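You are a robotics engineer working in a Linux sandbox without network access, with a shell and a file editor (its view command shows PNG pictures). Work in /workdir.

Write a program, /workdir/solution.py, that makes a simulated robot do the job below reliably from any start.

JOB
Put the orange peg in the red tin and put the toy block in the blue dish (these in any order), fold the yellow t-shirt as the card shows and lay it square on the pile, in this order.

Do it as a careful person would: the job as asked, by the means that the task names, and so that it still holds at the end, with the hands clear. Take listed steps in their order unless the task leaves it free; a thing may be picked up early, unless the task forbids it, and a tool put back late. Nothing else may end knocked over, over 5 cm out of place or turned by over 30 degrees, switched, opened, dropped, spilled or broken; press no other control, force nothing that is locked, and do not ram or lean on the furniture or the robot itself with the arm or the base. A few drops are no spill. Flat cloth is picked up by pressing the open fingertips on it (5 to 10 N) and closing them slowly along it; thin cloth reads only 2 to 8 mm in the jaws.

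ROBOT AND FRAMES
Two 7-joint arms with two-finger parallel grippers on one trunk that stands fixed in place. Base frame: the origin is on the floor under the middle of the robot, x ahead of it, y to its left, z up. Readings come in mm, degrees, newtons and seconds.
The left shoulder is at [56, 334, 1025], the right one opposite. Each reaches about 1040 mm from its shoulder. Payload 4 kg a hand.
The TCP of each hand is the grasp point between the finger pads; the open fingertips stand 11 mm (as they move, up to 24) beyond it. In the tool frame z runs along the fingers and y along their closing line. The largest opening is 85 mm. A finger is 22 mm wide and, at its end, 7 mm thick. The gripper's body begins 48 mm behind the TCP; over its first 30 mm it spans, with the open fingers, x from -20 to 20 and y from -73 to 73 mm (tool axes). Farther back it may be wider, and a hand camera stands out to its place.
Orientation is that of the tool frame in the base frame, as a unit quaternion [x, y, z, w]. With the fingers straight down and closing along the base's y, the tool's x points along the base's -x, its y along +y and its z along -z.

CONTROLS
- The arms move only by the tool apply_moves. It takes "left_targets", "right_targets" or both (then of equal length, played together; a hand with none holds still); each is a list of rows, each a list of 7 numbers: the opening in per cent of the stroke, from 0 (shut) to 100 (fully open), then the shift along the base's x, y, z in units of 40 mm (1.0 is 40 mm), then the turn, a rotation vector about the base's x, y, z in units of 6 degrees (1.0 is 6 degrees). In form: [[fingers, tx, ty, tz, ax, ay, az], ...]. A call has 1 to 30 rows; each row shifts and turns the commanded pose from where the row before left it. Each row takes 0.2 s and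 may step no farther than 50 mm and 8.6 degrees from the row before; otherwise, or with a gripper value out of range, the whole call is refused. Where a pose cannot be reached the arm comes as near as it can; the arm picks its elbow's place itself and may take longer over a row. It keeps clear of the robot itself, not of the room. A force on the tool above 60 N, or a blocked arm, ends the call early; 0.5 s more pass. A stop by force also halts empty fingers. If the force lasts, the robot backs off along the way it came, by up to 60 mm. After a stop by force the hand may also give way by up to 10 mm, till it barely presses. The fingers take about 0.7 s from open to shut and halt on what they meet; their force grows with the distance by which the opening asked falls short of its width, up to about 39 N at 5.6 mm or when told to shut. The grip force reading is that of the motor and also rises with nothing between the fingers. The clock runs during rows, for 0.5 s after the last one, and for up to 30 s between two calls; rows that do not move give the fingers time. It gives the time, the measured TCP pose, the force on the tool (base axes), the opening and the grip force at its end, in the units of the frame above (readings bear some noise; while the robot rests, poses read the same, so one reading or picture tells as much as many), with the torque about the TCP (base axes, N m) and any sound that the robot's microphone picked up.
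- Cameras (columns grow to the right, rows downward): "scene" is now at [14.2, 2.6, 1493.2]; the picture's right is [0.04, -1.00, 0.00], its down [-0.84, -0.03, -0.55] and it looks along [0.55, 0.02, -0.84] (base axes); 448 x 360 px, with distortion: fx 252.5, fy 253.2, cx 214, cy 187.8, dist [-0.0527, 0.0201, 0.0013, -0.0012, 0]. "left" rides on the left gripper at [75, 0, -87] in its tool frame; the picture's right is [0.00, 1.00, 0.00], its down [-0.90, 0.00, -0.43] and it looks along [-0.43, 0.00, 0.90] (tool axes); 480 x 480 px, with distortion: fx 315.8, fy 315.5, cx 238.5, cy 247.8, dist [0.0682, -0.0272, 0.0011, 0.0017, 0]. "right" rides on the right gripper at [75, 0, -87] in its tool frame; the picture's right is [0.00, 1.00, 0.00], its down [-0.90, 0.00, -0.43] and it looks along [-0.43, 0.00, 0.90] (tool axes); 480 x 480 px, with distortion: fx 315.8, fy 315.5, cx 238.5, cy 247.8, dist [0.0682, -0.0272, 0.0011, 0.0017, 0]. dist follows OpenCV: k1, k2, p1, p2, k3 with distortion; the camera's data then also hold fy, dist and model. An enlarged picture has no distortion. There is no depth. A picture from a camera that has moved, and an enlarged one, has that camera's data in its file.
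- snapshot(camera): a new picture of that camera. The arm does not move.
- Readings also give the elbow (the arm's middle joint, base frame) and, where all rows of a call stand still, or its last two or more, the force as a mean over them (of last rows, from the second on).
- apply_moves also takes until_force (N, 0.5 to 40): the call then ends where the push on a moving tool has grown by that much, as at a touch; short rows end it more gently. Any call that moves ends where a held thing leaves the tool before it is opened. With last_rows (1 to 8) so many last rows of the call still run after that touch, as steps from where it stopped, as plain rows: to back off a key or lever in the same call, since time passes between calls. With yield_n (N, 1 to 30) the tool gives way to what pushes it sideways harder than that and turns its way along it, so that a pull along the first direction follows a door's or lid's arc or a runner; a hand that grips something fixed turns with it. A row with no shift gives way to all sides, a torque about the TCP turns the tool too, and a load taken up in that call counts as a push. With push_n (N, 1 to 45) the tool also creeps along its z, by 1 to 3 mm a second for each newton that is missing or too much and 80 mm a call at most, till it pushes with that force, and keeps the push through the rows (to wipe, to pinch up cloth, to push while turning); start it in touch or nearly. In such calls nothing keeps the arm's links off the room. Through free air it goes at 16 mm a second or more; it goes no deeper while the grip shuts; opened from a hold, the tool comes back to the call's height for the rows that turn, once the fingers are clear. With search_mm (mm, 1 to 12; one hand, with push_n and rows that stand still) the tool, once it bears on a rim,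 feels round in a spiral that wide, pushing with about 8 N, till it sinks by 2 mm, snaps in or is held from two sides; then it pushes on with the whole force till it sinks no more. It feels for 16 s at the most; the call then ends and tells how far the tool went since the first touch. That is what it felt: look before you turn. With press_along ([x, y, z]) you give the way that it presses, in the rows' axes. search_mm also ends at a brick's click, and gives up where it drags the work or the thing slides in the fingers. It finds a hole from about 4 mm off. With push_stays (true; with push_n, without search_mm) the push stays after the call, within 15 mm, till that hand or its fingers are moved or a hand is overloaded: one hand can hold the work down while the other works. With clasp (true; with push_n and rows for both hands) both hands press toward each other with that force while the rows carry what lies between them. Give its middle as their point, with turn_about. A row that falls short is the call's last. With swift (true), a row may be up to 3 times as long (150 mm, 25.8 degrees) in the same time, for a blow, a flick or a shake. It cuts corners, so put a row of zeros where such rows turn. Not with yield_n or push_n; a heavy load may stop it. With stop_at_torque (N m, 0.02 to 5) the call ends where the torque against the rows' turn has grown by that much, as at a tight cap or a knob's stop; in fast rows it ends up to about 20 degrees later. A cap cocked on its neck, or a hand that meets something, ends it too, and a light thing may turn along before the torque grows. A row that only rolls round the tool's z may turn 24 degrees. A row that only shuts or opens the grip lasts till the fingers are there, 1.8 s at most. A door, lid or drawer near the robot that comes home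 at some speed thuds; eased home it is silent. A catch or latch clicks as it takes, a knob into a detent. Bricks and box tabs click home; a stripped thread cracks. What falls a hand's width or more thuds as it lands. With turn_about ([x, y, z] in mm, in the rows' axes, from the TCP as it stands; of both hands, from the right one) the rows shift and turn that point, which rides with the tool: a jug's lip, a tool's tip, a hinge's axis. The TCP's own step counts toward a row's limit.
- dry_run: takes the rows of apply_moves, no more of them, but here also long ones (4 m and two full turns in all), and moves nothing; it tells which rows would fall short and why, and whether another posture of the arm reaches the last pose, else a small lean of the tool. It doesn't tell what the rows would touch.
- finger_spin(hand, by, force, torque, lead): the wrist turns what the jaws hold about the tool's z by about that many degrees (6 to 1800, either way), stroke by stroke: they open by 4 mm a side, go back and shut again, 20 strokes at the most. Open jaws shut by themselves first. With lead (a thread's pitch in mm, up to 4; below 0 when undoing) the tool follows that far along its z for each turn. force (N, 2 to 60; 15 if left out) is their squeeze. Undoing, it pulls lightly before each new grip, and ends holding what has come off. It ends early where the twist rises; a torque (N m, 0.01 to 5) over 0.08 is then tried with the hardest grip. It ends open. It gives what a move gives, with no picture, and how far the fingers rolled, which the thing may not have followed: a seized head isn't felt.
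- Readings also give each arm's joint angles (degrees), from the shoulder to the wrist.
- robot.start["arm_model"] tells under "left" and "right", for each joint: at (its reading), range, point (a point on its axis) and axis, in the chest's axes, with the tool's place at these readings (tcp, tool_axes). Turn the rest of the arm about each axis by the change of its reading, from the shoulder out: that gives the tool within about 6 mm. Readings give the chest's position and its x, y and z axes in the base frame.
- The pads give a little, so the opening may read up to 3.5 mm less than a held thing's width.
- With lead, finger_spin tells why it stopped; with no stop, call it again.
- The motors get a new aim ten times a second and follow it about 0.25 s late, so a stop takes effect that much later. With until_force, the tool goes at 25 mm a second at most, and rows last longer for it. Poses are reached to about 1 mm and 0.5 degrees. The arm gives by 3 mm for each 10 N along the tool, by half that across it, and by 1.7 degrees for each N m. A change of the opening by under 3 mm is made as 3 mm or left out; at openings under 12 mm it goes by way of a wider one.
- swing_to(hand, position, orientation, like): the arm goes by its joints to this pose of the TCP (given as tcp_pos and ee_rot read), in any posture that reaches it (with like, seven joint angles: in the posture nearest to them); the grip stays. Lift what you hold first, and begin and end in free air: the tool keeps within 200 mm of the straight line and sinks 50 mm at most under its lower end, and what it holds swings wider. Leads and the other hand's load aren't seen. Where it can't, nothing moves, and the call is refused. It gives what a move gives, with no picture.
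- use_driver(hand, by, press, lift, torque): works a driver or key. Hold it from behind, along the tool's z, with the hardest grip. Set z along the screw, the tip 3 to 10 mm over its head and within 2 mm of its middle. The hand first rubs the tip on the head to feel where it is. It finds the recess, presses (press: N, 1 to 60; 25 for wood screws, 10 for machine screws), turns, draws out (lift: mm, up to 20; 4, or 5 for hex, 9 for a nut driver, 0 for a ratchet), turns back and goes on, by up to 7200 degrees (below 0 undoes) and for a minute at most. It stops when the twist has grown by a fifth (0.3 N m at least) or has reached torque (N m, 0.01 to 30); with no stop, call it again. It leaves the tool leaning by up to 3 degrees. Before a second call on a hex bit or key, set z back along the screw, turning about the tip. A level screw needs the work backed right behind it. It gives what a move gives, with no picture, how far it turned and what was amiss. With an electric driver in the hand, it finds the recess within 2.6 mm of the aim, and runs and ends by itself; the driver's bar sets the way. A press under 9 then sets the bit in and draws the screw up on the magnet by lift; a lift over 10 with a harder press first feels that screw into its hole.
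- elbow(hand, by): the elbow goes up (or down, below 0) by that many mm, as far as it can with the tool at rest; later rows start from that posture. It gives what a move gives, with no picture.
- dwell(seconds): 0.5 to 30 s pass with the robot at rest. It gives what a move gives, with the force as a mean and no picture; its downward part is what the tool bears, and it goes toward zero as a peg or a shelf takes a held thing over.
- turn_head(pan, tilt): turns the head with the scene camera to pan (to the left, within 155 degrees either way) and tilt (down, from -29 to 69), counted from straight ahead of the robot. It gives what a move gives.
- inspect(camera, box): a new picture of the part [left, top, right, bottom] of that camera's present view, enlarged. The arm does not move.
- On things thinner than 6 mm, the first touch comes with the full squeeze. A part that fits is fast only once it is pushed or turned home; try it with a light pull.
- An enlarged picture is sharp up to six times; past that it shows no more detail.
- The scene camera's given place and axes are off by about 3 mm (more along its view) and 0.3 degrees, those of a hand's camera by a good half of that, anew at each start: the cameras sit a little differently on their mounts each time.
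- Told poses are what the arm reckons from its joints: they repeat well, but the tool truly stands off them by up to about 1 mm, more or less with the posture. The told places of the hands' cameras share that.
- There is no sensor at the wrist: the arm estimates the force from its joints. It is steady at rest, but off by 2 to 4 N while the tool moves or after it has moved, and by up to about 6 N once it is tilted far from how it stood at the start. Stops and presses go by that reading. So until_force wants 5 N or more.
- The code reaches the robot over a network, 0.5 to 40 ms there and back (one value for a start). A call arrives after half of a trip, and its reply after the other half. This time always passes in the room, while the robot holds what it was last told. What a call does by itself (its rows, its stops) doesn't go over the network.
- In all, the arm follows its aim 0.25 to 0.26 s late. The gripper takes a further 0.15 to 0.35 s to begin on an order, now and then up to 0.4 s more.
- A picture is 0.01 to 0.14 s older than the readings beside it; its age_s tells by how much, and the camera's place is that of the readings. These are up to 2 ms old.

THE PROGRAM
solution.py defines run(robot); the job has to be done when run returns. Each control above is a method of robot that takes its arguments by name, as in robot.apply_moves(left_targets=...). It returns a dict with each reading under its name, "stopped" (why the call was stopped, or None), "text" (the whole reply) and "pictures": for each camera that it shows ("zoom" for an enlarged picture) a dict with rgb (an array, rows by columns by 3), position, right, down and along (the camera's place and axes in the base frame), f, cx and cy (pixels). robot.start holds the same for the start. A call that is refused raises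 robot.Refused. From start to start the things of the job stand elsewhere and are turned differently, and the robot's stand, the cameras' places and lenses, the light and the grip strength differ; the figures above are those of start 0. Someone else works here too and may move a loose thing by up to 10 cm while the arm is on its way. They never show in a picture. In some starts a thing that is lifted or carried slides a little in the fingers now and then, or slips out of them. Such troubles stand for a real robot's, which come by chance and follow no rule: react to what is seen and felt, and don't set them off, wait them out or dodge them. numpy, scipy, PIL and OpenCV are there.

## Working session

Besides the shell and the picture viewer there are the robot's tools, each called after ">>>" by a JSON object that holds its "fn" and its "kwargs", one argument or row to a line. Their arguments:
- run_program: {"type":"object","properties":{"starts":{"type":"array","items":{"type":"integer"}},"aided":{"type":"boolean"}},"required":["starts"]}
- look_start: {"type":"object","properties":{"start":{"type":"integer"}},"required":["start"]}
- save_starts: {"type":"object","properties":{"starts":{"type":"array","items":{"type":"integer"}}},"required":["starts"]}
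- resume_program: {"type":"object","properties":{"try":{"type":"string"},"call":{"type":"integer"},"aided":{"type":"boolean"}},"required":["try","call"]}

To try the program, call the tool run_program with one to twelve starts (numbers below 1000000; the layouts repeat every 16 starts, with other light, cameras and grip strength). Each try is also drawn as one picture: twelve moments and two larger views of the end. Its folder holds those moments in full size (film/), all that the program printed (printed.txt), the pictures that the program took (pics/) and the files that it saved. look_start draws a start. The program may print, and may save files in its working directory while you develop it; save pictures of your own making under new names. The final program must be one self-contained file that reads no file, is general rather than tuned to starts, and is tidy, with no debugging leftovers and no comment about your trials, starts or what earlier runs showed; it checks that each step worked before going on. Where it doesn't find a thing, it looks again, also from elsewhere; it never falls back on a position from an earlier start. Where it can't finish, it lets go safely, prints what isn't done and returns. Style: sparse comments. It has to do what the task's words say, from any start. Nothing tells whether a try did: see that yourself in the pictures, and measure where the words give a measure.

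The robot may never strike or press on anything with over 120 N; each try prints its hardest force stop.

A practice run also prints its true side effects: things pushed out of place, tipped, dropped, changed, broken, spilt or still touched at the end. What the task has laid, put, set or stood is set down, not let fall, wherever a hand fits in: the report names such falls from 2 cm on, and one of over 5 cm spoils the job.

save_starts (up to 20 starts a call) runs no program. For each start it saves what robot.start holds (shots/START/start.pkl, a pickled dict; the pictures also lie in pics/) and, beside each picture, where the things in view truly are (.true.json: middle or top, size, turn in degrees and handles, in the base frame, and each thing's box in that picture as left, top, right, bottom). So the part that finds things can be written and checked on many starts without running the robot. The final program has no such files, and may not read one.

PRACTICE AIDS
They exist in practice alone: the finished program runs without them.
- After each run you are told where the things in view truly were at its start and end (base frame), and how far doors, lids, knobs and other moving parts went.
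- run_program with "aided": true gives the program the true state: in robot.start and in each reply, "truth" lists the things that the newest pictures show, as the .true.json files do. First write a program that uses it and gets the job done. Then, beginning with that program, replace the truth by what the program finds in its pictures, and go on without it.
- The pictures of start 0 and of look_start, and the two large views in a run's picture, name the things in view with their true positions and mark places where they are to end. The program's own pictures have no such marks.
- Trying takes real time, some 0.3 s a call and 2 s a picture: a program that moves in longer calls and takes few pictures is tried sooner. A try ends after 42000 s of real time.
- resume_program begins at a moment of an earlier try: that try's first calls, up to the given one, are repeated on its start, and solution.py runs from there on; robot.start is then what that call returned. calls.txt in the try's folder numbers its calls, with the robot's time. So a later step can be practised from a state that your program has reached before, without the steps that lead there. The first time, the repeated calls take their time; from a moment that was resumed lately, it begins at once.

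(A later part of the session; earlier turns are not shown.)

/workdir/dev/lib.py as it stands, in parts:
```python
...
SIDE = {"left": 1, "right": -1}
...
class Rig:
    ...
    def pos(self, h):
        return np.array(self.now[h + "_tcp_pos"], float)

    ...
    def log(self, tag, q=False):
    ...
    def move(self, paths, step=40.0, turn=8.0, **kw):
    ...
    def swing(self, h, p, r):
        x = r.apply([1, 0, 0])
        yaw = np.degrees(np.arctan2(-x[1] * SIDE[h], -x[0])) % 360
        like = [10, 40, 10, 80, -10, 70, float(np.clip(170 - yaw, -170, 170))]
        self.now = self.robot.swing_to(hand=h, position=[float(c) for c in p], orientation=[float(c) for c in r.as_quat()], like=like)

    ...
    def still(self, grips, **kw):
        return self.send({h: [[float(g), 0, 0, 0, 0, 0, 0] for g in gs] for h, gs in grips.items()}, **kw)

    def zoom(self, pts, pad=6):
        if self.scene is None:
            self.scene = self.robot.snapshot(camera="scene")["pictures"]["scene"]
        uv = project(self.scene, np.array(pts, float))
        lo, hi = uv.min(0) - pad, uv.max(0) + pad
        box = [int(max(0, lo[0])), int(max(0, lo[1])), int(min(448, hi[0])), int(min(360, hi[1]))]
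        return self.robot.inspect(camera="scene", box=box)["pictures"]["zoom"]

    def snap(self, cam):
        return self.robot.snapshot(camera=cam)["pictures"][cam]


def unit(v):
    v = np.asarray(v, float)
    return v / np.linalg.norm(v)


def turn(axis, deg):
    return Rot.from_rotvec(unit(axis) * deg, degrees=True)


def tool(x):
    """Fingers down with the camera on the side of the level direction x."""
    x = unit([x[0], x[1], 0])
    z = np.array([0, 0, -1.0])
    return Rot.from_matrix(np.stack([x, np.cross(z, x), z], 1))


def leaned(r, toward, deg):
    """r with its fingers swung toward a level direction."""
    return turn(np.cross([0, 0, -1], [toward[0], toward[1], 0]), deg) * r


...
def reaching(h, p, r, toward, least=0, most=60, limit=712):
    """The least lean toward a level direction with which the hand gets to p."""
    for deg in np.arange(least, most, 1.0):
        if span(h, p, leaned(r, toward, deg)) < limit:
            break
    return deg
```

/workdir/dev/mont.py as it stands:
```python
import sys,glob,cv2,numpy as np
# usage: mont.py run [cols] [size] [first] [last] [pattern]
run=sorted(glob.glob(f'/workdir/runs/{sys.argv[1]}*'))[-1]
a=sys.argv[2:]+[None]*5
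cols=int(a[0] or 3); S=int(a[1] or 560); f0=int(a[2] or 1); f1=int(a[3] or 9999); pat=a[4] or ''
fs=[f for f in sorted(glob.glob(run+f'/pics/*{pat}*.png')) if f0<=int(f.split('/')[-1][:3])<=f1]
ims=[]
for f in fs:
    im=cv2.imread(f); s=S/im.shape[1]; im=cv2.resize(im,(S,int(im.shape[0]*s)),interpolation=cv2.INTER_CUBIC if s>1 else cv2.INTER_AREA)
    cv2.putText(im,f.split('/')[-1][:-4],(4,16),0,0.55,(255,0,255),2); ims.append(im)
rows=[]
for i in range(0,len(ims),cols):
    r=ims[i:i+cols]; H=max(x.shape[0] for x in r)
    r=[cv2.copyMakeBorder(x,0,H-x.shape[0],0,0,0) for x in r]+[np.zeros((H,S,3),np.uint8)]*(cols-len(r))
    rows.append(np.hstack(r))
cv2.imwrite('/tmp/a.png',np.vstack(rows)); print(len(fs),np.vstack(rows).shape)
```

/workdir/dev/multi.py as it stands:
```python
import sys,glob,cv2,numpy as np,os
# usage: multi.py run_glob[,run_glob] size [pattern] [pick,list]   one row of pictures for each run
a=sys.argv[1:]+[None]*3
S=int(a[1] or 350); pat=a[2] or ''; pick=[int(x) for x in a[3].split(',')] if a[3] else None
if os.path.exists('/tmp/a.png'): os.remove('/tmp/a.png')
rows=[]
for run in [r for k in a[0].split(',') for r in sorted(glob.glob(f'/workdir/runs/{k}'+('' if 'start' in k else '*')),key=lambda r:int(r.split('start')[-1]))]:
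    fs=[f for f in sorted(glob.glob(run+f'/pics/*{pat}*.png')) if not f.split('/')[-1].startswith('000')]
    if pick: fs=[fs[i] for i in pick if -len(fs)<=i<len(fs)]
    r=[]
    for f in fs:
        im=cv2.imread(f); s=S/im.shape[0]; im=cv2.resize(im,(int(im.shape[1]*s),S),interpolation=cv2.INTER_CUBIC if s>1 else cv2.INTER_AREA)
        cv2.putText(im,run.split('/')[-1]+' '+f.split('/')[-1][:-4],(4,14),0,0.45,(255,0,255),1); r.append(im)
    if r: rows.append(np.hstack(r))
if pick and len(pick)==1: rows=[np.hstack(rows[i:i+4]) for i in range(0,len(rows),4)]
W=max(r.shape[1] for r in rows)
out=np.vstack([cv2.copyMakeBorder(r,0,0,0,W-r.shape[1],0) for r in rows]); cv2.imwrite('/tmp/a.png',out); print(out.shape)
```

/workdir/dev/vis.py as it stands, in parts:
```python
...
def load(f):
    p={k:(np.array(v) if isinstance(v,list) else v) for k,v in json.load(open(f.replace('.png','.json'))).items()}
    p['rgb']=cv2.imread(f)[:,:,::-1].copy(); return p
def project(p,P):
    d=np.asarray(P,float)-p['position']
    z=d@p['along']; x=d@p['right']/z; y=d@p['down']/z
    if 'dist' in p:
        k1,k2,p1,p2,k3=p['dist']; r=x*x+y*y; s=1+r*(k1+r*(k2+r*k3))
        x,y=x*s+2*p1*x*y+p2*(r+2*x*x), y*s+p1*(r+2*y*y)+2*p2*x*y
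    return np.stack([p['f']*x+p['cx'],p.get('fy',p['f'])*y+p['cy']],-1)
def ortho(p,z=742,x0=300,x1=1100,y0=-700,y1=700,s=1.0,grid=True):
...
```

>>> {"fn": "run_program", "kwargs": {
  "starts": [1,17,33,49,65,81]
}}

```text
start 1: the program ran to its end; ended at 48 s after 11 calls; force stops 0; side effects: none; picture: runs/008_start1/film.png
truly, at the start (base frame, mm): orange peg middle [466.0, 226.0, 748.0], turned 7.0 degrees; red tin top [501.0, 402.0, 744.0], turned -116.0 degrees; toy block middle [700.0, -307.0, 756.0], turned -131.0 degrees; blue dish top [695.0, -420.0, 744.0], turned -90.0 degrees; yellow t-shirt middle [625.0, -10.0, 742.0], its own corners (two of the hem, then the upper outer ends) [[420.0, 141.0, 742.0], [420.0, -161.0, 743.0], [726.0, -240.0, 743.0], [726.0, 220.0, 743.0]], the middle of its top edge [805.0, -10.0, 742.0], 100% lying open; folded green t-shirt middle [531.0, -380.0, 791.0], turned -90.0 degrees; folded cream t-shirt middle [532.0, -375.0, 770.0], turned -89.0 degrees; folded blue t-shirt middle [527.0, -381.0, 750.0], turned -91.0 degrees; red tin middle [501.0, 402.0, 760.0], turned -116.0 degrees; blue dish middle [695.0, -420.0, 750.0], turned -90.0 degrees
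truly, at the end (base frame, mm): orange peg middle [466.0, 226.0, 748.0], turned 7.0 degrees; red tin top [501.0, 402.0, 744.0], turned -116.0 degrees; toy block middle [700.0, -307.0, 756.0], turned -131.0 degrees; blue dish top [695.0, -420.0, 744.0], turned -90.0 degrees; yellow t-shirt middle [564.0, 0.0, 744.0], its own corners (two of the hem, then the upper outer ends) [[758.0, 151.0, 742.0], [760.0, -144.0, 745.0], [470.0, -224.0, 750.0], [480.0, 216.0, 748.0]], the middle of its top edge [402.0, 2.0, 742.0], 98% lying open; folded green t-shirt middle [531.0, -380.0, 791.0], turned -90.0 degrees; folded cream t-shirt middle [532.0, -375.0, 770.0], turned -89.0 degrees; folded blue t-shirt middle [527.0, -381.0, 750.0], turned -91.0 degrees; red tin middle [501.0, 402.0, 760.0], turned -116.0 degrees; blue dish middle [695.0, -420.0, 750.0], turned -90.0 degrees

start 17: the program ran to its end; ended at 40 s after 11 calls; force stops 0; side effects: none; picture: runs/008_start17/film.png
truly, at the start (base frame, mm): orange peg middle [466.0, 226.0, 748.0], turned 7.0 degrees; red tin top [501.0, 402.0, 744.0], turned -116.0 degrees; toy block middle [700.0, -307.0, 756.0], turned -131.0 degrees; blue dish top [695.0, -420.0, 744.0], turned -90.0 degrees; yellow t-shirt middle [625.0, -10.0, 742.0], its own corners (two of the hem, then the upper outer ends) [[420.0, 141.0, 742.0], [420.0, -161.0, 743.0], [726.0, -240.0, 743.0], [726.0, 220.0, 743.0]], the middle of its top edge [805.0, -10.0, 742.0], 100% lying open; red tin middle [501.0, 402.0, 760.0], turned -116.0 degrees; folded green t-shirt middle [531.0, -380.0, 791.0], turned -90.0 degrees; folded cream t-shirt middle [532.0, -375.0, 770.0], turned -89.0 degrees; folded blue t-shirt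 middle [527.0, -381.0, 750.0], turned -91.0 degrees
truly, at the end (base frame, mm): orange peg middle [466.0, 226.0, 748.0], turned 7.0 degrees; red tin top [501.0, 402.0, 744.0], turned -116.0 degrees; toy block middle [700.0, -307.0, 756.0], turned -131.0 degrees; blue dish top [695.0, -420.0, 744.0], turned -90.0 degrees; yellow t-shirt middle [564.0, 4.0, 744.0], its own corners (two of the hem, then the upper outer ends) [[758.0, 152.0, 742.0], [757.0, -141.0, 742.0], [464.0, -216.0, 750.0], [478.0, 212.0, 741.0]], the middle of its top edge [402.0, 7.0, 742.0], 97% lying open; folded green t-shirt middle [531.0, -380.0, 791.0], turned -90.0 degrees; folded cream t-shirt middle [532.0, -375.0, 770.0], turned -89.0 degrees; folded blue t-shirt middle [527.0, -381.0, 750.0], turned -91.0 degrees; red tin middle [501.0, 402.0, 760.0], turned -116.0 degrees; blue dish middle [695.0, -420.0, 750.0], turned -90.0 degrees

start 33: the program ran to its end; ended at 49 s after 11 calls; force stops 0; side effects: none; picture: runs/008_start33/film.png
truly, at the start (base frame, mm): orange peg middle [466.0, 226.0, 748.0], turned 7.0 degrees; red tin top [501.0, 402.0, 744.0], turned -116.0 degrees; toy block middle [700.0, -307.0, 756.0], turned -131.0 degrees; blue dish top [695.0, -420.0, 744.0], turned -90.0 degrees; yellow t-shirt middle [625.0, -10.0, 742.0], its own corners (two of the hem, then the upper outer ends) [[420.0, 141.0, 742.0], [420.0, -161.0, 743.0], [726.0, -240.0, 743.0], [726.0, 220.0, 743.0]], the middle of its top edge [805.0, -10.0, 742.0], 100% lying open; folded green t-shirt middle [530.0, -380.0, 791.0], turned -90.0 degrees; folded cream t-shirt middle [532.0, -375.0, 770.0], turned -89.0 degrees; folded blue t-shirt middle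 [527.0, -381.0, 750.0], turned -91.0 degrees; red tin middle [501.0, 402.0, 760.0], turned -116.0 degrees; blue dish middle [695.0, -420.0, 750.0], turned -90.0 degrees
truly, at the end (base frame, mm): orange peg middle [466.0, 226.0, 748.0], turned 7.0 degrees; red tin top [501.0, 402.0, 744.0], turned -116.0 degrees; toy block middle [700.0, -307.0, 756.0], turned -131.0 degrees; blue dish top [695.0, -420.0, 744.0], turned -90.0 degrees; yellow t-shirt middle [564.0, -12.0, 743.0], its own corners (two of the hem, then the upper outer ends) [[759.0, 142.0, 742.0], [763.0, -152.0, 742.0], [477.0, -238.0, 752.0], [461.0, 207.0, 752.0]], the middle of its top edge [402.0, -19.0, 742.0], 98% lying open; folded green t-shirt middle [530.0, -380.0, 791.0], turned -90.0 degrees; folded cream t-shirt middle [532.0, -375.0, 770.0], turned -89.0 degrees; folded blue t-shirt middle [527.0, -381.0, 750.0], turned -91.0 degrees; red tin middle [501.0, 402.0, 760.0], turned -116.0 degrees; blue dish middle [695.0, -420.0, 750.0], turned -90.0 degrees

start 49: the program ran to its end; ended at 51 s after 11 calls; force stops 0; side effects: none; picture: runs/008_start49/film.png
truly, at the start (base frame, mm): orange peg middle [466.0, 226.0, 748.0], turned 7.0 degrees; red tin top [501.0, 402.0, 744.0], turned -116.0 degrees; toy block middle [700.0, -307.0, 756.0], turned -131.0 degrees; blue dish top [695.0, -420.0, 744.0], turned -90.0 degrees; yellow t-shirt middle [625.0, -10.0, 742.0], its own corners (two of the hem, then the upper outer ends) [[420.0, 141.0, 742.0], [420.0, -161.0, 743.0], [726.0, -240.0, 743.0], [726.0, 220.0, 743.0]], the middle of its top edge [805.0, -10.0, 742.0], 100% lying open; folded green t-shirt middle [530.0, -380.0, 791.0], turned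 -90.0 degrees; folded cream t-shirt middle [532.0, -375.0, 770.0], turned -89.0 degrees; red tin middle [501.0, 402.0, 760.0], turned -116.0 degrees; folded blue t-shirt middle [527.0, -381.0, 750.0], turned -91.0 degrees; blue dish middle [695.0, -420.0, 750.0], turned -90.0 degrees
truly, at the end (base frame, mm): orange peg middle [466.0, 226.0, 748.0], turned 7.0 degrees; red tin top [501.0, 402.0, 744.0], turned -116.0 degrees; toy block middle [700.0, -307.0, 756.0], turned -131.0 degrees; blue dish top [695.0, -420.0, 744.0], turned -90.0 degrees; yellow t-shirt middle [565.0, 1.0, 744.0], its own corners (two of the hem, then the upper outer ends) [[768.0, 130.0, 742.0], [756.0, -152.0, 742.0], [465.0, -218.0, 750.0], [475.0, 219.0, 750.0]], the middle of its top edge [400.0, 7.0, 742.0], 97% lying open; folded green t-shirt middle [530.0, -380.0, 791.0], turned -90.0 degrees; folded cream t-shirt middle [532.0, -375.0, 770.0], turned -89.0 degrees; folded blue t-shirt middle [527.0, -381.0, 750.0], turned -91.0 degrees; red tin middle [501.0, 402.0, 760.0], turned -116.0 degrees; blue dish middle [695.0, -420.0, 750.0], turned -90.0 degrees

start 65: the program ran to its end; ended at 54 s after 11 calls; force stops 0; side effects: none; picture: runs/008_start65/film.png
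truly, at the start (base frame, mm): orange peg middle [466.0, 226.0, 748.0], turned 7.0 degrees; red tin top [501.0, 402.0, 744.0], turned -116.0 degrees; toy block middle [700.0, -307.0, 756.0], turned -131.0 degrees; blue dish top [695.0, -420.0, 744.0], turned -90.0 degrees; yellow t-shirt middle [625.0, -10.0, 742.0], its own corners (two of the hem, then the upper outer ends) [[420.0, 141.0, 742.0], [420.0, -161.0, 743.0], [726.0, -240.0, 743.0], [726.0, 220.0, 743.0]], the middle of its top edge [805.0, -10.0, 742.0], 100% lying open; folded green t-shirt middle [531.0, -380.0, 791.0], turned -90.0 degrees; folded cream t-shirt middle [532.0, -375.0, 770.0], turned -89.0 degrees; folded blue t-shirt middle [527.0, -381.0, 750.0], turned -91.0 degrees; blue dish middle [695.0, -420.0, 750.0], turned -90.0 degrees; red tin middle [501.0, 402.0, 760.0], turned -116.0 degrees
truly, at the end (base frame, mm): orange peg middle [466.0, 226.0, 748.0], turned 7.0 degrees; red tin top [501.0, 402.0, 744.0], turned -116.0 degrees; toy block middle [700.0, -307.0, 756.0], turned -131.0 degrees; blue dish top [695.0, -420.0, 744.0], turned -90.0 degrees; yellow t-shirt middle [555.0, 8.0, 744.0], its own corners (two of the hem, then the upper outer ends) [[759.0, 148.0, 742.0], [749.0, -145.0, 742.0], [454.0, -207.0, 749.0], [473.0, 218.0, 750.0]], the middle of its top edge [386.0, 13.0, 741.0], 97% lying open; folded green t-shirt middle [531.0, -380.0, 791.0], turned -90.0 degrees; folded cream t-shirt middle [532.0, -375.0, 770.0], turned -89.0 degrees; folded blue t-shirt middle [527.0, -381.0, 750.0], turned -91.0 degrees; red tin middle [501.0, 402.0, 760.0], turned -116.0 degrees; blue dish middle [695.0, -420.0, 750.0], turned -90.0 degrees

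start 81: the program ran to its end; ended at 50 s after 11 calls; force stops 0; side effects: none; picture: runs/008_start81/film.png
truly, at the start (base frame, mm): orange peg middle [466.0, 226.0, 748.0], turned 7.0 degrees; red tin top [501.0, 402.0, 744.0], turned -116.0 degrees; toy block middle [700.0, -307.0, 756.0], turned -131.0 degrees; blue dish top [695.0, -420.0, 744.0], turned -90.0 degrees; yellow t-shirt middle [625.0, -10.0, 742.0], its own corners (two of the hem, then the upper outer ends) [[420.0, 141.0, 742.0], [420.0, -161.0, 743.0], [726.0, -240.0, 743.0], [726.0, 220.0, 743.0]], the middle of its top edge [805.0, -10.0, 742.0], 100% lying open; folded green t-shirt middle [531.0, -380.0, 791.0], turned -90.0 degrees; folded cream t-shirt middle [532.0, -375.0, 770.0], turned -89.0 degrees; red tin middle [501.0, 402.0, 760.0], turned -116.0 degrees; folded blue t-shirt middle [527.0, -381.0, 750.0], turned -91.0 degrees; blue dish middle [695.0, -420.0, 750.0], turned -90.0 degrees
truly, at the end (base frame, mm): orange peg middle [466.0, 226.0, 748.0], turned 7.0 degrees; red tin top [501.0, 402.0, 744.0], turned -116.0 degrees; toy block middle [700.0, -307.0, 756.0], turned -131.0 degrees; blue dish top [695.0, -420.0, 744.0], turned -90.0 degrees; yellow t-shirt middle [565.0, 2.0, 744.0], its own corners (two of the hem, then the upper outer ends) [[742.0, 133.0, 742.0], [743.0, -151.0, 742.0], [473.0, -216.0, 750.0], [476.0, 219.0, 749.0]], the middle of its top edge [401.0, 8.0, 742.0], 95% lying open; folded green t-shirt middle [531.0, -380.0, 791.0], turned -90.0 degrees; folded cream t-shirt middle [532.0, -375.0, 770.0], turned -89.0 degrees; folded blue t-shirt middle [527.0, -381.0, 750.0], turned -91.0 degrees; red tin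 middle [501.0, 402.0, 760.0], turned -116.0 degrees; blue dish middle [695.0, -420.0, 750.0], turned -90.0 degrees
```

```bash
cd /workdir; R=$(ls runs | tail -1 | cut -c1-3); grep -h '!\|STOP' runs/${R}_*/log.txt; cat runs/${R}_start1/log.txt; python3 dev/multi.py $R 350 zoom -1
```

```text
near t=29.6 rt=28  | l [758, 134, 772] F[-1, -1, 2] w34.5 q[8, 64, -2, 54, -18, 51, -117] e[435, 284, 1210] | r [759, -155, 771] F[1, 2, 3] w34.0 q[5, 64, -4, 54, -17, 51, -116] e[437, -300, 1210]
shut t=34.7 rt=99  | l [758, 133, 768] F[-2, -1, 7] w3.5 | r [759, -153, 768] F[-4, 3, 6] w3.5
hang t=38.5 rt=162  | l [778, 139, 1094] F[-1, -1, 2] w3.2 q[6, 46, -6, 36, -12, 74, -95] e[362, 302, 1316] | r [778, -158, 1094] F[0, 4, 1] w3.5 q[4, 46, -7, 35, -11, 75, -94] e[363, -312, 1316]
low t=43.5 rt=230  | l [440, 132, 773] F[0, -2, 3] w3.2 q[53, 38, 20, 132, -20, -9, -109] e[221, 124, 1355] | r [440, -154, 772] F[0, 4, 1] w3.5 q[47, 37, 16, 134, -20, -12, -105] e[238, -146, 1359]
up t=48.2 rt=275  | l [561, 321, 949] F[0, 1, 1] w21.2 | r [560, -340, 950] F[2, 2, 2] w21.5
(700, 1748, 3)
```

View /tmp/a.png

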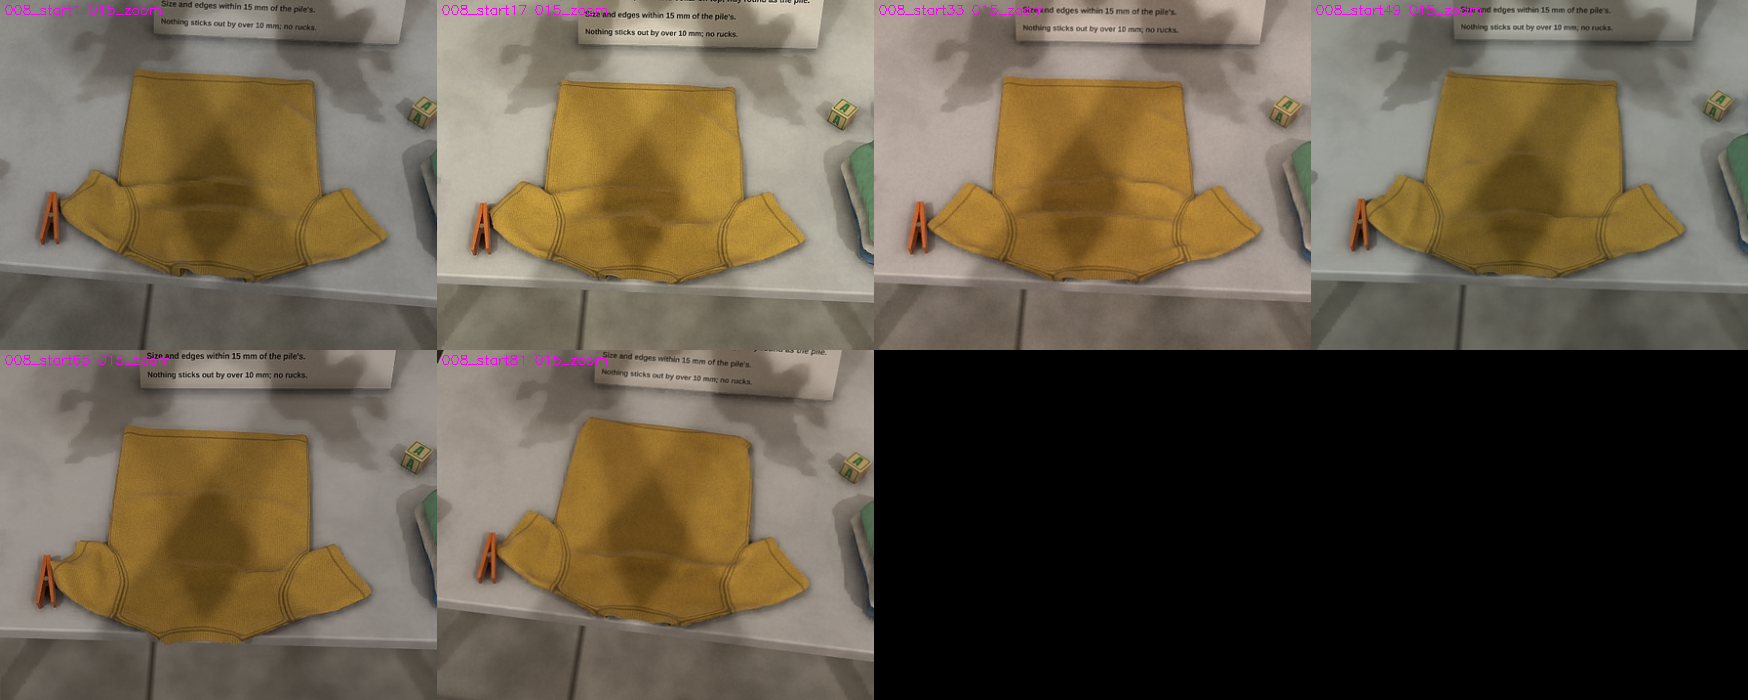

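```bash
cd /workdir; cat > dev/e6.py <<'E'
def v3(p,z=0): return np.array([p[0],p[1],z],float)
def side_fold(g,s,T,C,H,mid,a,Z,vf=88):
    near='left' if s>0 else 'right'; far='right' if s>0 else 'left'
    T,C,H,mid,a=map(v3,(T,C,H,mid,a)); a=unit(a)   # a points from collar to hem
    o=np.array([-a[1],a[0],0])*s
    e=unit(C-T); n=np.array([-e[1],e[0],0])*s
    G={near:T+0.42*(C-T)-13*n, far:H-25*a-13*o}
    M={near:G[near]-17*n, far:G[far]-17*o}
    r={h:(M[h]-mid)@o-vf for h in G}
    ef=unit(a+0.2*o)
    lam=reaching(far,G[far]+[0,0,790],tool(ef),ef,least=20)
    R={near:leaned(tool(e),e,20), far:leaned(tool(ef),ef,lam)}
    z={near:768,far:768}
    print('lean',lam,r)
    g.swing(near,G[near]+[-30,0,880],R[near])
    g.swing(far,G[far]+[-40,-s*80,880],R[far])
    g.move({h:[(G[h]+[-10,0,830],None,40),(G[h]+[0,0,z[h]+5],)] for h in G})
    g.log('near',1)
    g.still({h:[40]*3 for h in G},push_n=7,press_along=[0,0,-1])
    g.snap(far);g.snap(near)
    g.still({h:[27,13,0] for h in G},push_n=7,press_along=[0,0,-1])
    g.log('shut')
    P={h:g.pos(h) for h in G}
    yaw=np.degrees(np.arctan2(e@o,e@a))*s
    path={h:[] for h in G}
    for th in np.radians(np.linspace(20,180,9)):
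        k=th/np.pi
        for h in G:
            p=P[h]-o*(r[h]*(1-np.cos(th))-4*k)+[0,0,0.8*r[h]*np.sin(th)+8*min(1,3*k)]
            if h==near: q=leaned(tool(turn([0,0,1],-2*yaw*k).apply(e)),turn([0,0,1],-2*yaw*k).apply(e),20*(1-k))
            else: q=turn(a,s*20*k)*R[far]
            path[h].append((p,q))
    g.move(path)
    g.log('over',1)
    g.snap(far);g.snap(near)
    g.still({h:[22] for h in G})
    g.move({h:[(g.pos(h)-o*30,),(g.pos(h)-o*35+[0,0,60],)] for h in G},step=15)
    g.move({h:[([560,SIDE[h]*330,950],tool([1,0,0]))] for h in G},step=48)
    g.log('up',1); Z()
def run(robot):
    g=Rig(robot)
    Z=lambda: g.zoom([[370,250,740],[370,-270,740],[820,250,760],[820,-270,760]])
    side_fold(g,-1,(477,-238),(553,-186),(763,-152),(580,-11),(1,0.02),Z)
E
cat dev/lib.py dev/e6.py > solution.py; tail -2 runs/008_start33/calls.txt
```

```text
10 48.5 s apply_moves
11 48.5 s inspect
```

>>> {"fn": "resume_program", "kwargs": {
  "try": "008_start33",
  "call": 11,
  "aided": true
}}

```text
start 33: the program ran to its end; ended at 80 s after 15 calls; force stops 0; side effects: none; picture: runs/009_start33/film.png
truly, at the start (base frame, mm): orange peg middle [466.0, 226.0, 748.0], turned 7.0 degrees; red tin top [501.0, 402.0, 744.0], turned -116.0 degrees; toy block middle [700.0, -307.0, 756.0], turned -131.0 degrees; blue dish top [695.0, -420.0, 744.0], turned -90.0 degrees; yellow t-shirt middle [625.0, -10.0, 742.0], its own corners (two of the hem, then the upper outer ends) [[420.0, 141.0, 742.0], [420.0, -161.0, 743.0], [726.0, -240.0, 743.0], [726.0, 220.0, 743.0]], the middle of its top edge [805.0, -10.0, 742.0], 100% lying open; folded green t-shirt middle [530.0, -380.0, 791.0], turned -90.0 degrees; folded cream t-shirt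 middle [532.0, -375.0, 770.0], turned -89.0 degrees; folded blue t-shirt middle [527.0, -381.0, 750.0], turned -91.0 degrees; red tin middle [501.0, 402.0, 760.0], turned -116.0 degrees; blue dish middle [695.0, -420.0, 750.0], turned -90.0 degrees
truly, at the end (base frame, mm): orange peg middle [466.0, 226.0, 748.0], turned 7.0 degrees; red tin top [501.0, 402.0, 744.0], turned -116.0 degrees; toy block middle [700.0, -307.0, 756.0], turned -131.0 degrees; blue dish top [695.0, -420.0, 744.0], turned -90.0 degrees; yellow t-shirt middle [569.0, 9.0, 746.0], its own corners (two of the hem, then the upper outer ends) [[771.0, 124.0, 742.0], [756.0, -73.0, 764.0], [472.0, 25.0, 761.0], [476.0, 202.0, 752.0]], the middle of its top edge [403.0, -19.0, 742.0], 72% lying open; folded green t-shirt middle [530.0, -380.0, 791.0], turned -90.0 degrees; folded cream t-shirt middle [532.0, -375.0, 770.0], turned -89.0 degrees; folded blue t-shirt middle [527.0, -381.0, 750.0], turned -91.0 degrees; red tin middle [501.0, 402.0, 760.0], turned -116.0 degrees; blue dish middle [695.0, -420.0, 750.0], turned -90.0 degrees
lean 26.0 {'right': np.float64(90.60465445363798), 'left': np.float64(26.63107667670782)}
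```

```bash
cd /workdir; R=$(ls runs | tail -1 | cut -c1-3); cat runs/${R}_*/log.txt; python3 dev/mont.py $R 4 440
```

```text
near t=61.9 rt=216  | l [739, -139, 773] F[0, 3, -2] w34.6 q[42, 74, 10, 34, 4, 50, -32] e[366, 66, 1143] | r [501, -205, 772] F[0, 0, -1] w34.6 q[7, 38, -5, 123, -76, 5, 100] e[315, -306, 1358]
      T [564, -12, 743] top 761.0 [[759, 142, 742], [763, -152, 742], [477, -238, 752], [461, 207, 752]] neck [402, -19, 742] 0.98
shut t=70.4 rt=303  | l [740, -140, 768] F[3, 1, 6] w3.2 | r [501, -204, 768] F[-1, 0, 6] w3.2
      T [570, -23, 744] top 764.0 [[771, 124, 742], [761, -144, 752], [491, -231, 755], [476, 200, 752]] neck [405, -26, 742] 0.94
over t=73.7 rt=350  | l [737, -91, 770] F[2, 1, 2] w3.2 q[25, 63, -8, 65, -3, 18, -18] e[402, 175, 1214] | r [499, -29, 774] F[2, 0, 4] w3.2 q[68, 64, 66, 89, -62, 69, -21] e[213, 20, 1202]
      T [569, 0, 745] top 775.0 [[771, 123, 742], [758, -99, 757], [472, -24, 774], [475, 199, 752]] neck [405, -26, 742] 0.76
up t=79.5 rt=391  | l [560, 330, 951] F[-1, -1, 1] w19.2 q[-3, 30, -5, 84, 3, 66, -2] e[272, 348, 1388] | r [559, -331, 950] F[0, 1, 1] w19.2 q[36, 43, 67, 85, -40, 78, 34] e[301, -164, 1327]
      T [569, 9, 746] top 773.0 [[771, 124, 742], [756, -73, 764], [472, 25, 761], [476, 202, 752]] neck [403, -19, 742] 0.72
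7 (880, 1760, 3)
```

View /tmp/a.png

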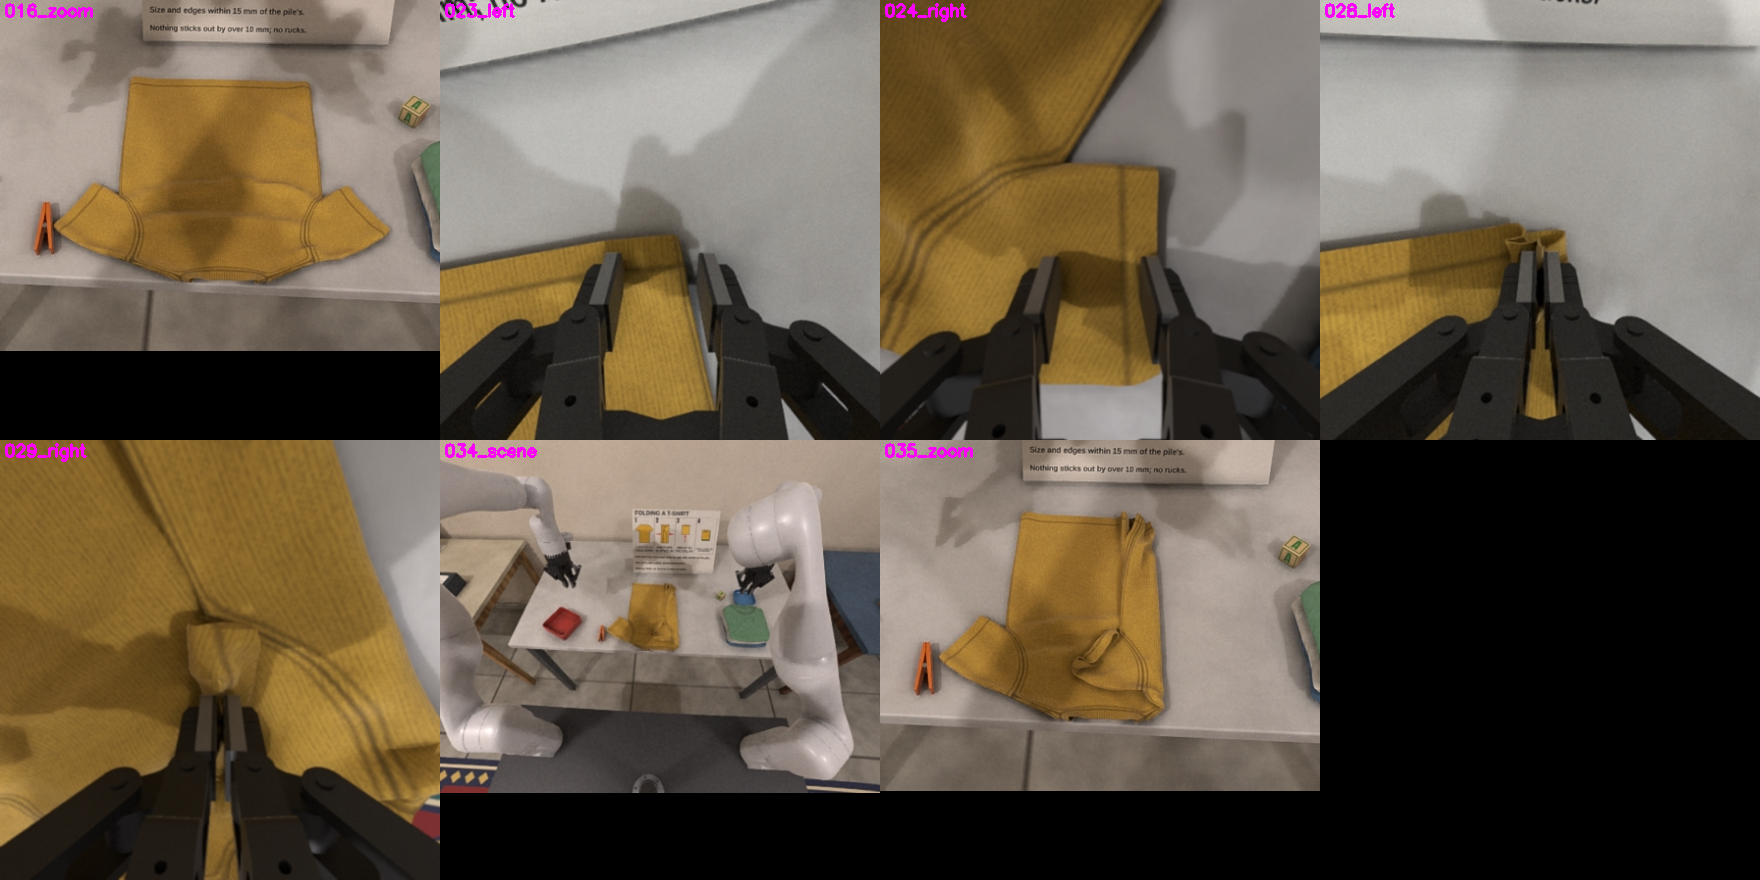

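```bash
cd /workdir; cat > dev/ort.py <<'E'
import sys,glob; sys.path.insert(0,'/workdir/dev')
from vis import *
# usage: ort.py x0 x1 y0 y1 z scale cols files...
x0,x1,y0,y1,z,s,cols=map(float,sys.argv[1:8]); cols=int(cols)
ims=[]
for f in sys.argv[8:]:
    im=ortho(load(f),z,x0,x1,y0,y1,s); cv2.putText(im,f.split('/')[-3]+' '+f.split('/')[-1][:-4],(40,im.shape[0]-6),0,0.45,(255,0,255),1); ims.append(im)
while len(ims)%cols: ims.append(ims[0]*0)
cv2.imwrite('/tmp/a.png',np.vstack([np.hstack(ims[i:i+cols]) for i in range(0,len(ims),cols)]))
E
python3 dev/ort.py 370 820 -270 250 744 0.7 2 runs/009*/pics/*zoom.png
```

```text
(no output)
```

View /tmp/a.png

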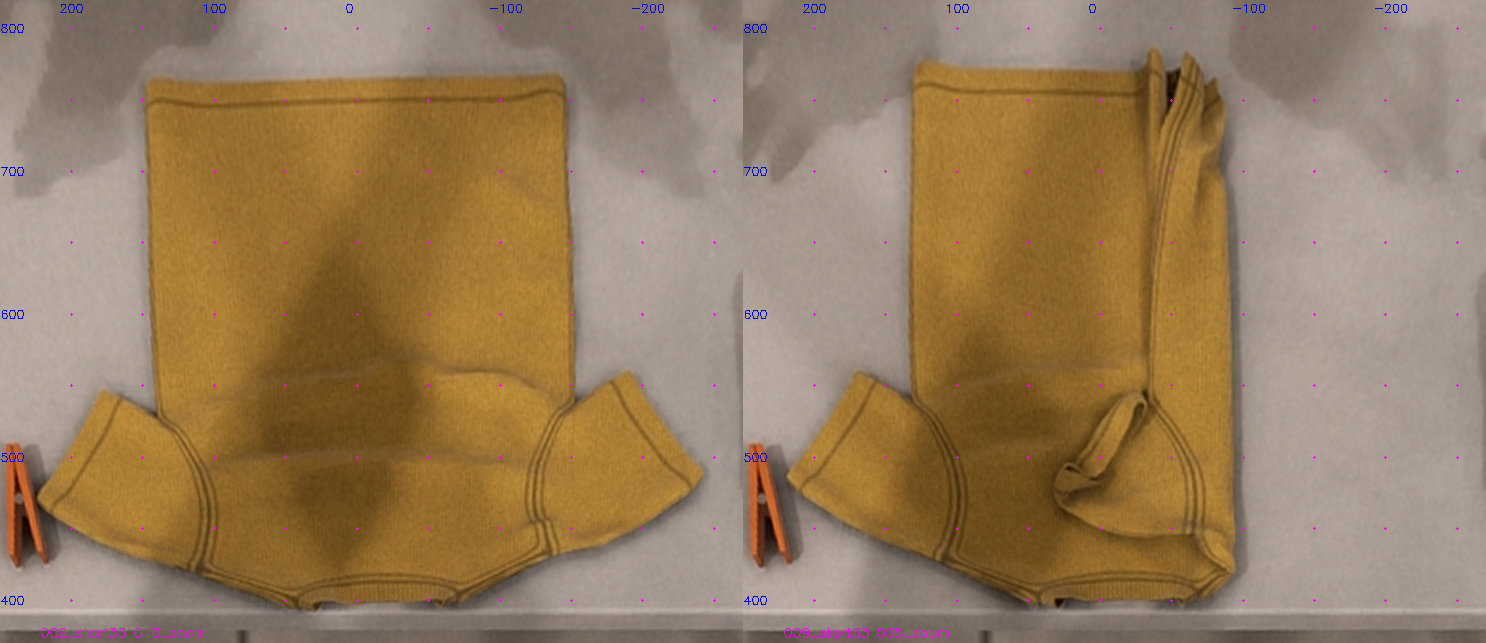

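```bash
cd /workdir; cat > dev/col.py <<'E'
import sys; sys.path.insert(0,'dev')
from vis import *
def feat(p,P):
    uv=project(p,np.array([P],float))[0]; u,v=int(round(uv[0])),int(round(uv[1]))
    if not(2<u<p['rgb'].shape[1]-2 and 2<v<p['rgb'].shape[0]-2): return None
    c=np.median(p['rgb'][v-1:v+2,u-1:u+2].reshape(-1,3),0)+3.
    return np.array([np.log(c[0]/c[1]),np.log(c[1]/c[2]),np.log(c.mean())])
acc={}
for i in list(range(16))+[17,33,49,65,81]:
    for cam in ('scene','left','right'):
        p=load(f'shots/{i}/pics/000_{cam}.png'); T={t['name']:t for t in json.load(open(f'shots/{i}/pics/000_scene.true.json'))['things'] if 'centre' in t}
        c=np.array(T['yellow t-shirt']['centre']); pile=np.array(T['folded green t-shirt']['centre'])
        w=[feat(p,[pile[0]-125,pile[1]+d,740]) for d in (-150,150,200,600,650,700,750)]; w=[x for x in w if x is not None]
        if not w: continue
        w=np.median(w,0); acc.setdefault(cam+' table',[]).append(w)
        for k,P in (('shirt',c+[-120,100,0]),('shirt',c+[-120,-100,0]),('print',c+[75,0,0]),('pile',pile+[-20,0,10]),('tin',T['red tin']['centre']),('peg',np.array(T['orange peg']['centre'])),('block',np.array(T['toy block']['centre'])+[0,0,8]),('dish',T.get('blue dish',{}).get('centre'))):
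            if P is None: continue
            f=feat(p,P)
            if f is not None and f[2]>3.6: acc.setdefault(cam+' '+k,[]).append(f-w)
np.set_printoptions(precision=2,suppress=True)
for k in sorted(acc): a=np.array(acc[k]); print(k,len(a),np.percentile(a,5,0),np.median(a,0),np.percentile(a,95,0))
E
python3 dev/col.py
```

```text
left peg 21 [ 0.05  0.04 -1.2 ] [ 0.3   0.4  -0.51] [ 0.61  0.76 -0.4 ]
left print 14 [ 0.01  0.   -1.37] [ 0.88  0.11 -0.82] [ 0.95  0.16 -0.67]
left shirt 24 [ 0.2   0.78 -0.68] [ 0.23  0.82 -0.51] [ 0.25  0.87 -0.36]
left table 21 [-0.03  0.02  4.93] [0.02 0.06 5.09] [0.09 0.11 5.32]
left tin 19 [ 0.17  0.08 -1.43] [ 0.92  0.1  -0.7 ] [ 0.96  0.13 -0.64]
right block 14 [-0.26  0.29 -0.56] [-0.01  0.37 -0.18] [0.13 0.56 0.06]
right dish 10 [-0.4  -0.45 -1.44] [ 0.   -0.07 -0.76] [ 0.07  0.03 -0.1 ]
right peg 1 [ 0.   -0.   -0.02] [ 0.   -0.   -0.02] [ 0.   -0.   -0.02]
right pile 15 [-0.34  0.14 -0.48] [-0.33  0.21 -0.36] [-0.28  0.22 -0.21]
right print 11 [ 0.03 -0.04 -1.25] [ 0.9   0.09 -0.65] [ 0.94  0.15 -0.42]
right shirt 15 [ 0.23  0.73 -0.53] [ 0.24  0.82 -0.41] [ 0.28  0.87 -0.2 ]
right table 21 [-0.08  0.02  4.62] [0.04 0.07 4.9 ] [0.1  0.16 5.26]
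right tin 1 [0.32 0.53 0.13] [0.32 0.53 0.13] [0.32 0.53 0.13]
scene block 21 [-0.02  0.26 -0.47] [ 0.02  0.31 -0.32] [ 0.1   0.4  -0.22]
scene dish 15 [-0.44 -0.33 -0.6 ] [-0.42 -0.32 -0.51] [-0.39 -0.3  -0.44]
scene peg 21 [ 0.29  0.13 -0.99] [ 0.49  0.39 -0.55] [ 0.66  0.64 -0.4 ]
scene pile 21 [-0.33  0.2  -0.54] [-0.32  0.21 -0.48] [-0.3   0.23 -0.45]
scene print 21 [ 0.9   0.08 -1.06] [ 0.93  0.12 -0.83] [ 1.01  0.17 -0.7 ]
scene shirt 42 [ 0.2   0.76 -0.6 ] [ 0.24  0.8  -0.51] [ 0.26  0.86 -0.37]
scene table 21 [-0.03  0.01  4.96] [0.03 0.07 5.11] [0.11 0.11 5.25]
scene tin 21 [ 0.9   0.07 -0.76] [ 0.94  0.1  -0.67] [ 0.97  0.12 -0.65]
```

```bash
cd /workdir; python3 - <<'E'
import sys; sys.path.insert(0,'dev')
from vis import *
import matplotlib
E
python3 - <<'E'
import sys; sys.path.insert(0,'/workdir/dev')
from vis import *
np.set_printoptions(precision=2,suppress=True)
def show(f,box,tab):
    im=load(f)['rgb'].astype(float)+3
    F=np.dstack([np.log(im[...,0]/im[...,1]),np.log(im[...,1]/im[...,2]),np.log(im.mean(2))])
    w=np.median(F[tab[1]-5:tab[1]+5,tab[0]-5:tab[0]+5].reshape(-1,3),0)
    X=(F[box[1]:box[3],box[0]:box[2]].reshape(-1,3)-w).astype(np.float32)
    _,l,c=cv2.kmeans(X,6,None,(3,50,0.001),3,cv2.KMEANS_PP_CENTERS)
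    print(f,w); 
    for k in range(6): print('   ',c[k],(l==k).sum())
show('/workdir/runs/002_start0/pics/004_zoom.png',(205,210,275,305),(150,260))
show('/workdir/runs/002_start0/pics/003_zoom.png',(80,32,132,85),(150,30))
show('/workdir/runs/002_start0/pics/003_zoom.png',(175,62,280,135),(150,30))
show('/workdir/runs/002_start0/pics/003_zoom.png',(110,140,335,330),(150,30))
show('/workdir/runs/003_start1/pics/018_left.png',(50,40,125,80),(200,60))
E
```

```text
/workdir/runs/002_start0/pics/004_zoom.png [-0.03  0.    5.21]
    [ 0.02  0.   -0.1 ] 3335
    [ 0.59  0.69 -0.47] 1014
    [ 0.59  0.5  -0.94] 1214
    [ 1.01  1.91 -1.49] 94
    [ 1.29  0.75 -2.19] 80
    [ 0.11  0.06 -0.56] 913
/workdir/runs/002_start0/pics/003_zoom.png [-0.02  0.01  5.1 ]
    [-0.44  0.56 -0.87] 120
    [-0.    0.01 -0.08] 977
    [ 0.13  0.3  -0.46] 653
    [ 0.08  0.28 -0.04] 452
    [-0.04  0.54 -0.83] 185
    [ 0.    0.03 -0.3 ] 369
/workdir/runs/002_start0/pics/003_zoom.png [-0.02  0.01  5.1 ]
    [-0.03 -0.03 -0.02] 906
    [-0.41 -0.32 -0.54] 1518
    [-0.42 -0.33 -0.4 ] 3122
    [-0.8  -0.43 -0.79] 872
    [-0.14 -0.06 -0.44] 581
    [-0.48 -0.35 -0.75] 666
/workdir/runs/002_start0/pics/003_zoom.png [-0.02  0.01  5.1 ]
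    [-0.25 -0.2  -0.84] 1193
    [-0.32  0.19 -0.4 ] 21334
    [-0.01  0.01 -0.08] 6986
    [-0.3   0.19 -0.54] 7583
    [-0.03  0.   -0.41] 3685
    [-0.3  -0.24 -0.53] 1969
/workdir/runs/003_start1/pics/018_left.png [0.03 0.06 5.1 ]
    [ 0.05  0.01 -0.4 ] 1074
    [ 0.27  0.15 -0.67] 364
    [ 0.96  1.21 -1.72] 31
    [ 0.02  0.01 -0.1 ] 717
    [ 0.52  0.44 -0.39] 709
    [ 0.39  0.29 -1.48] 105Traceback (most recent call last):
  File "<stdin>", line 3, in <module>
ModuleNotFoundError: No module named 'matplotlib'
```

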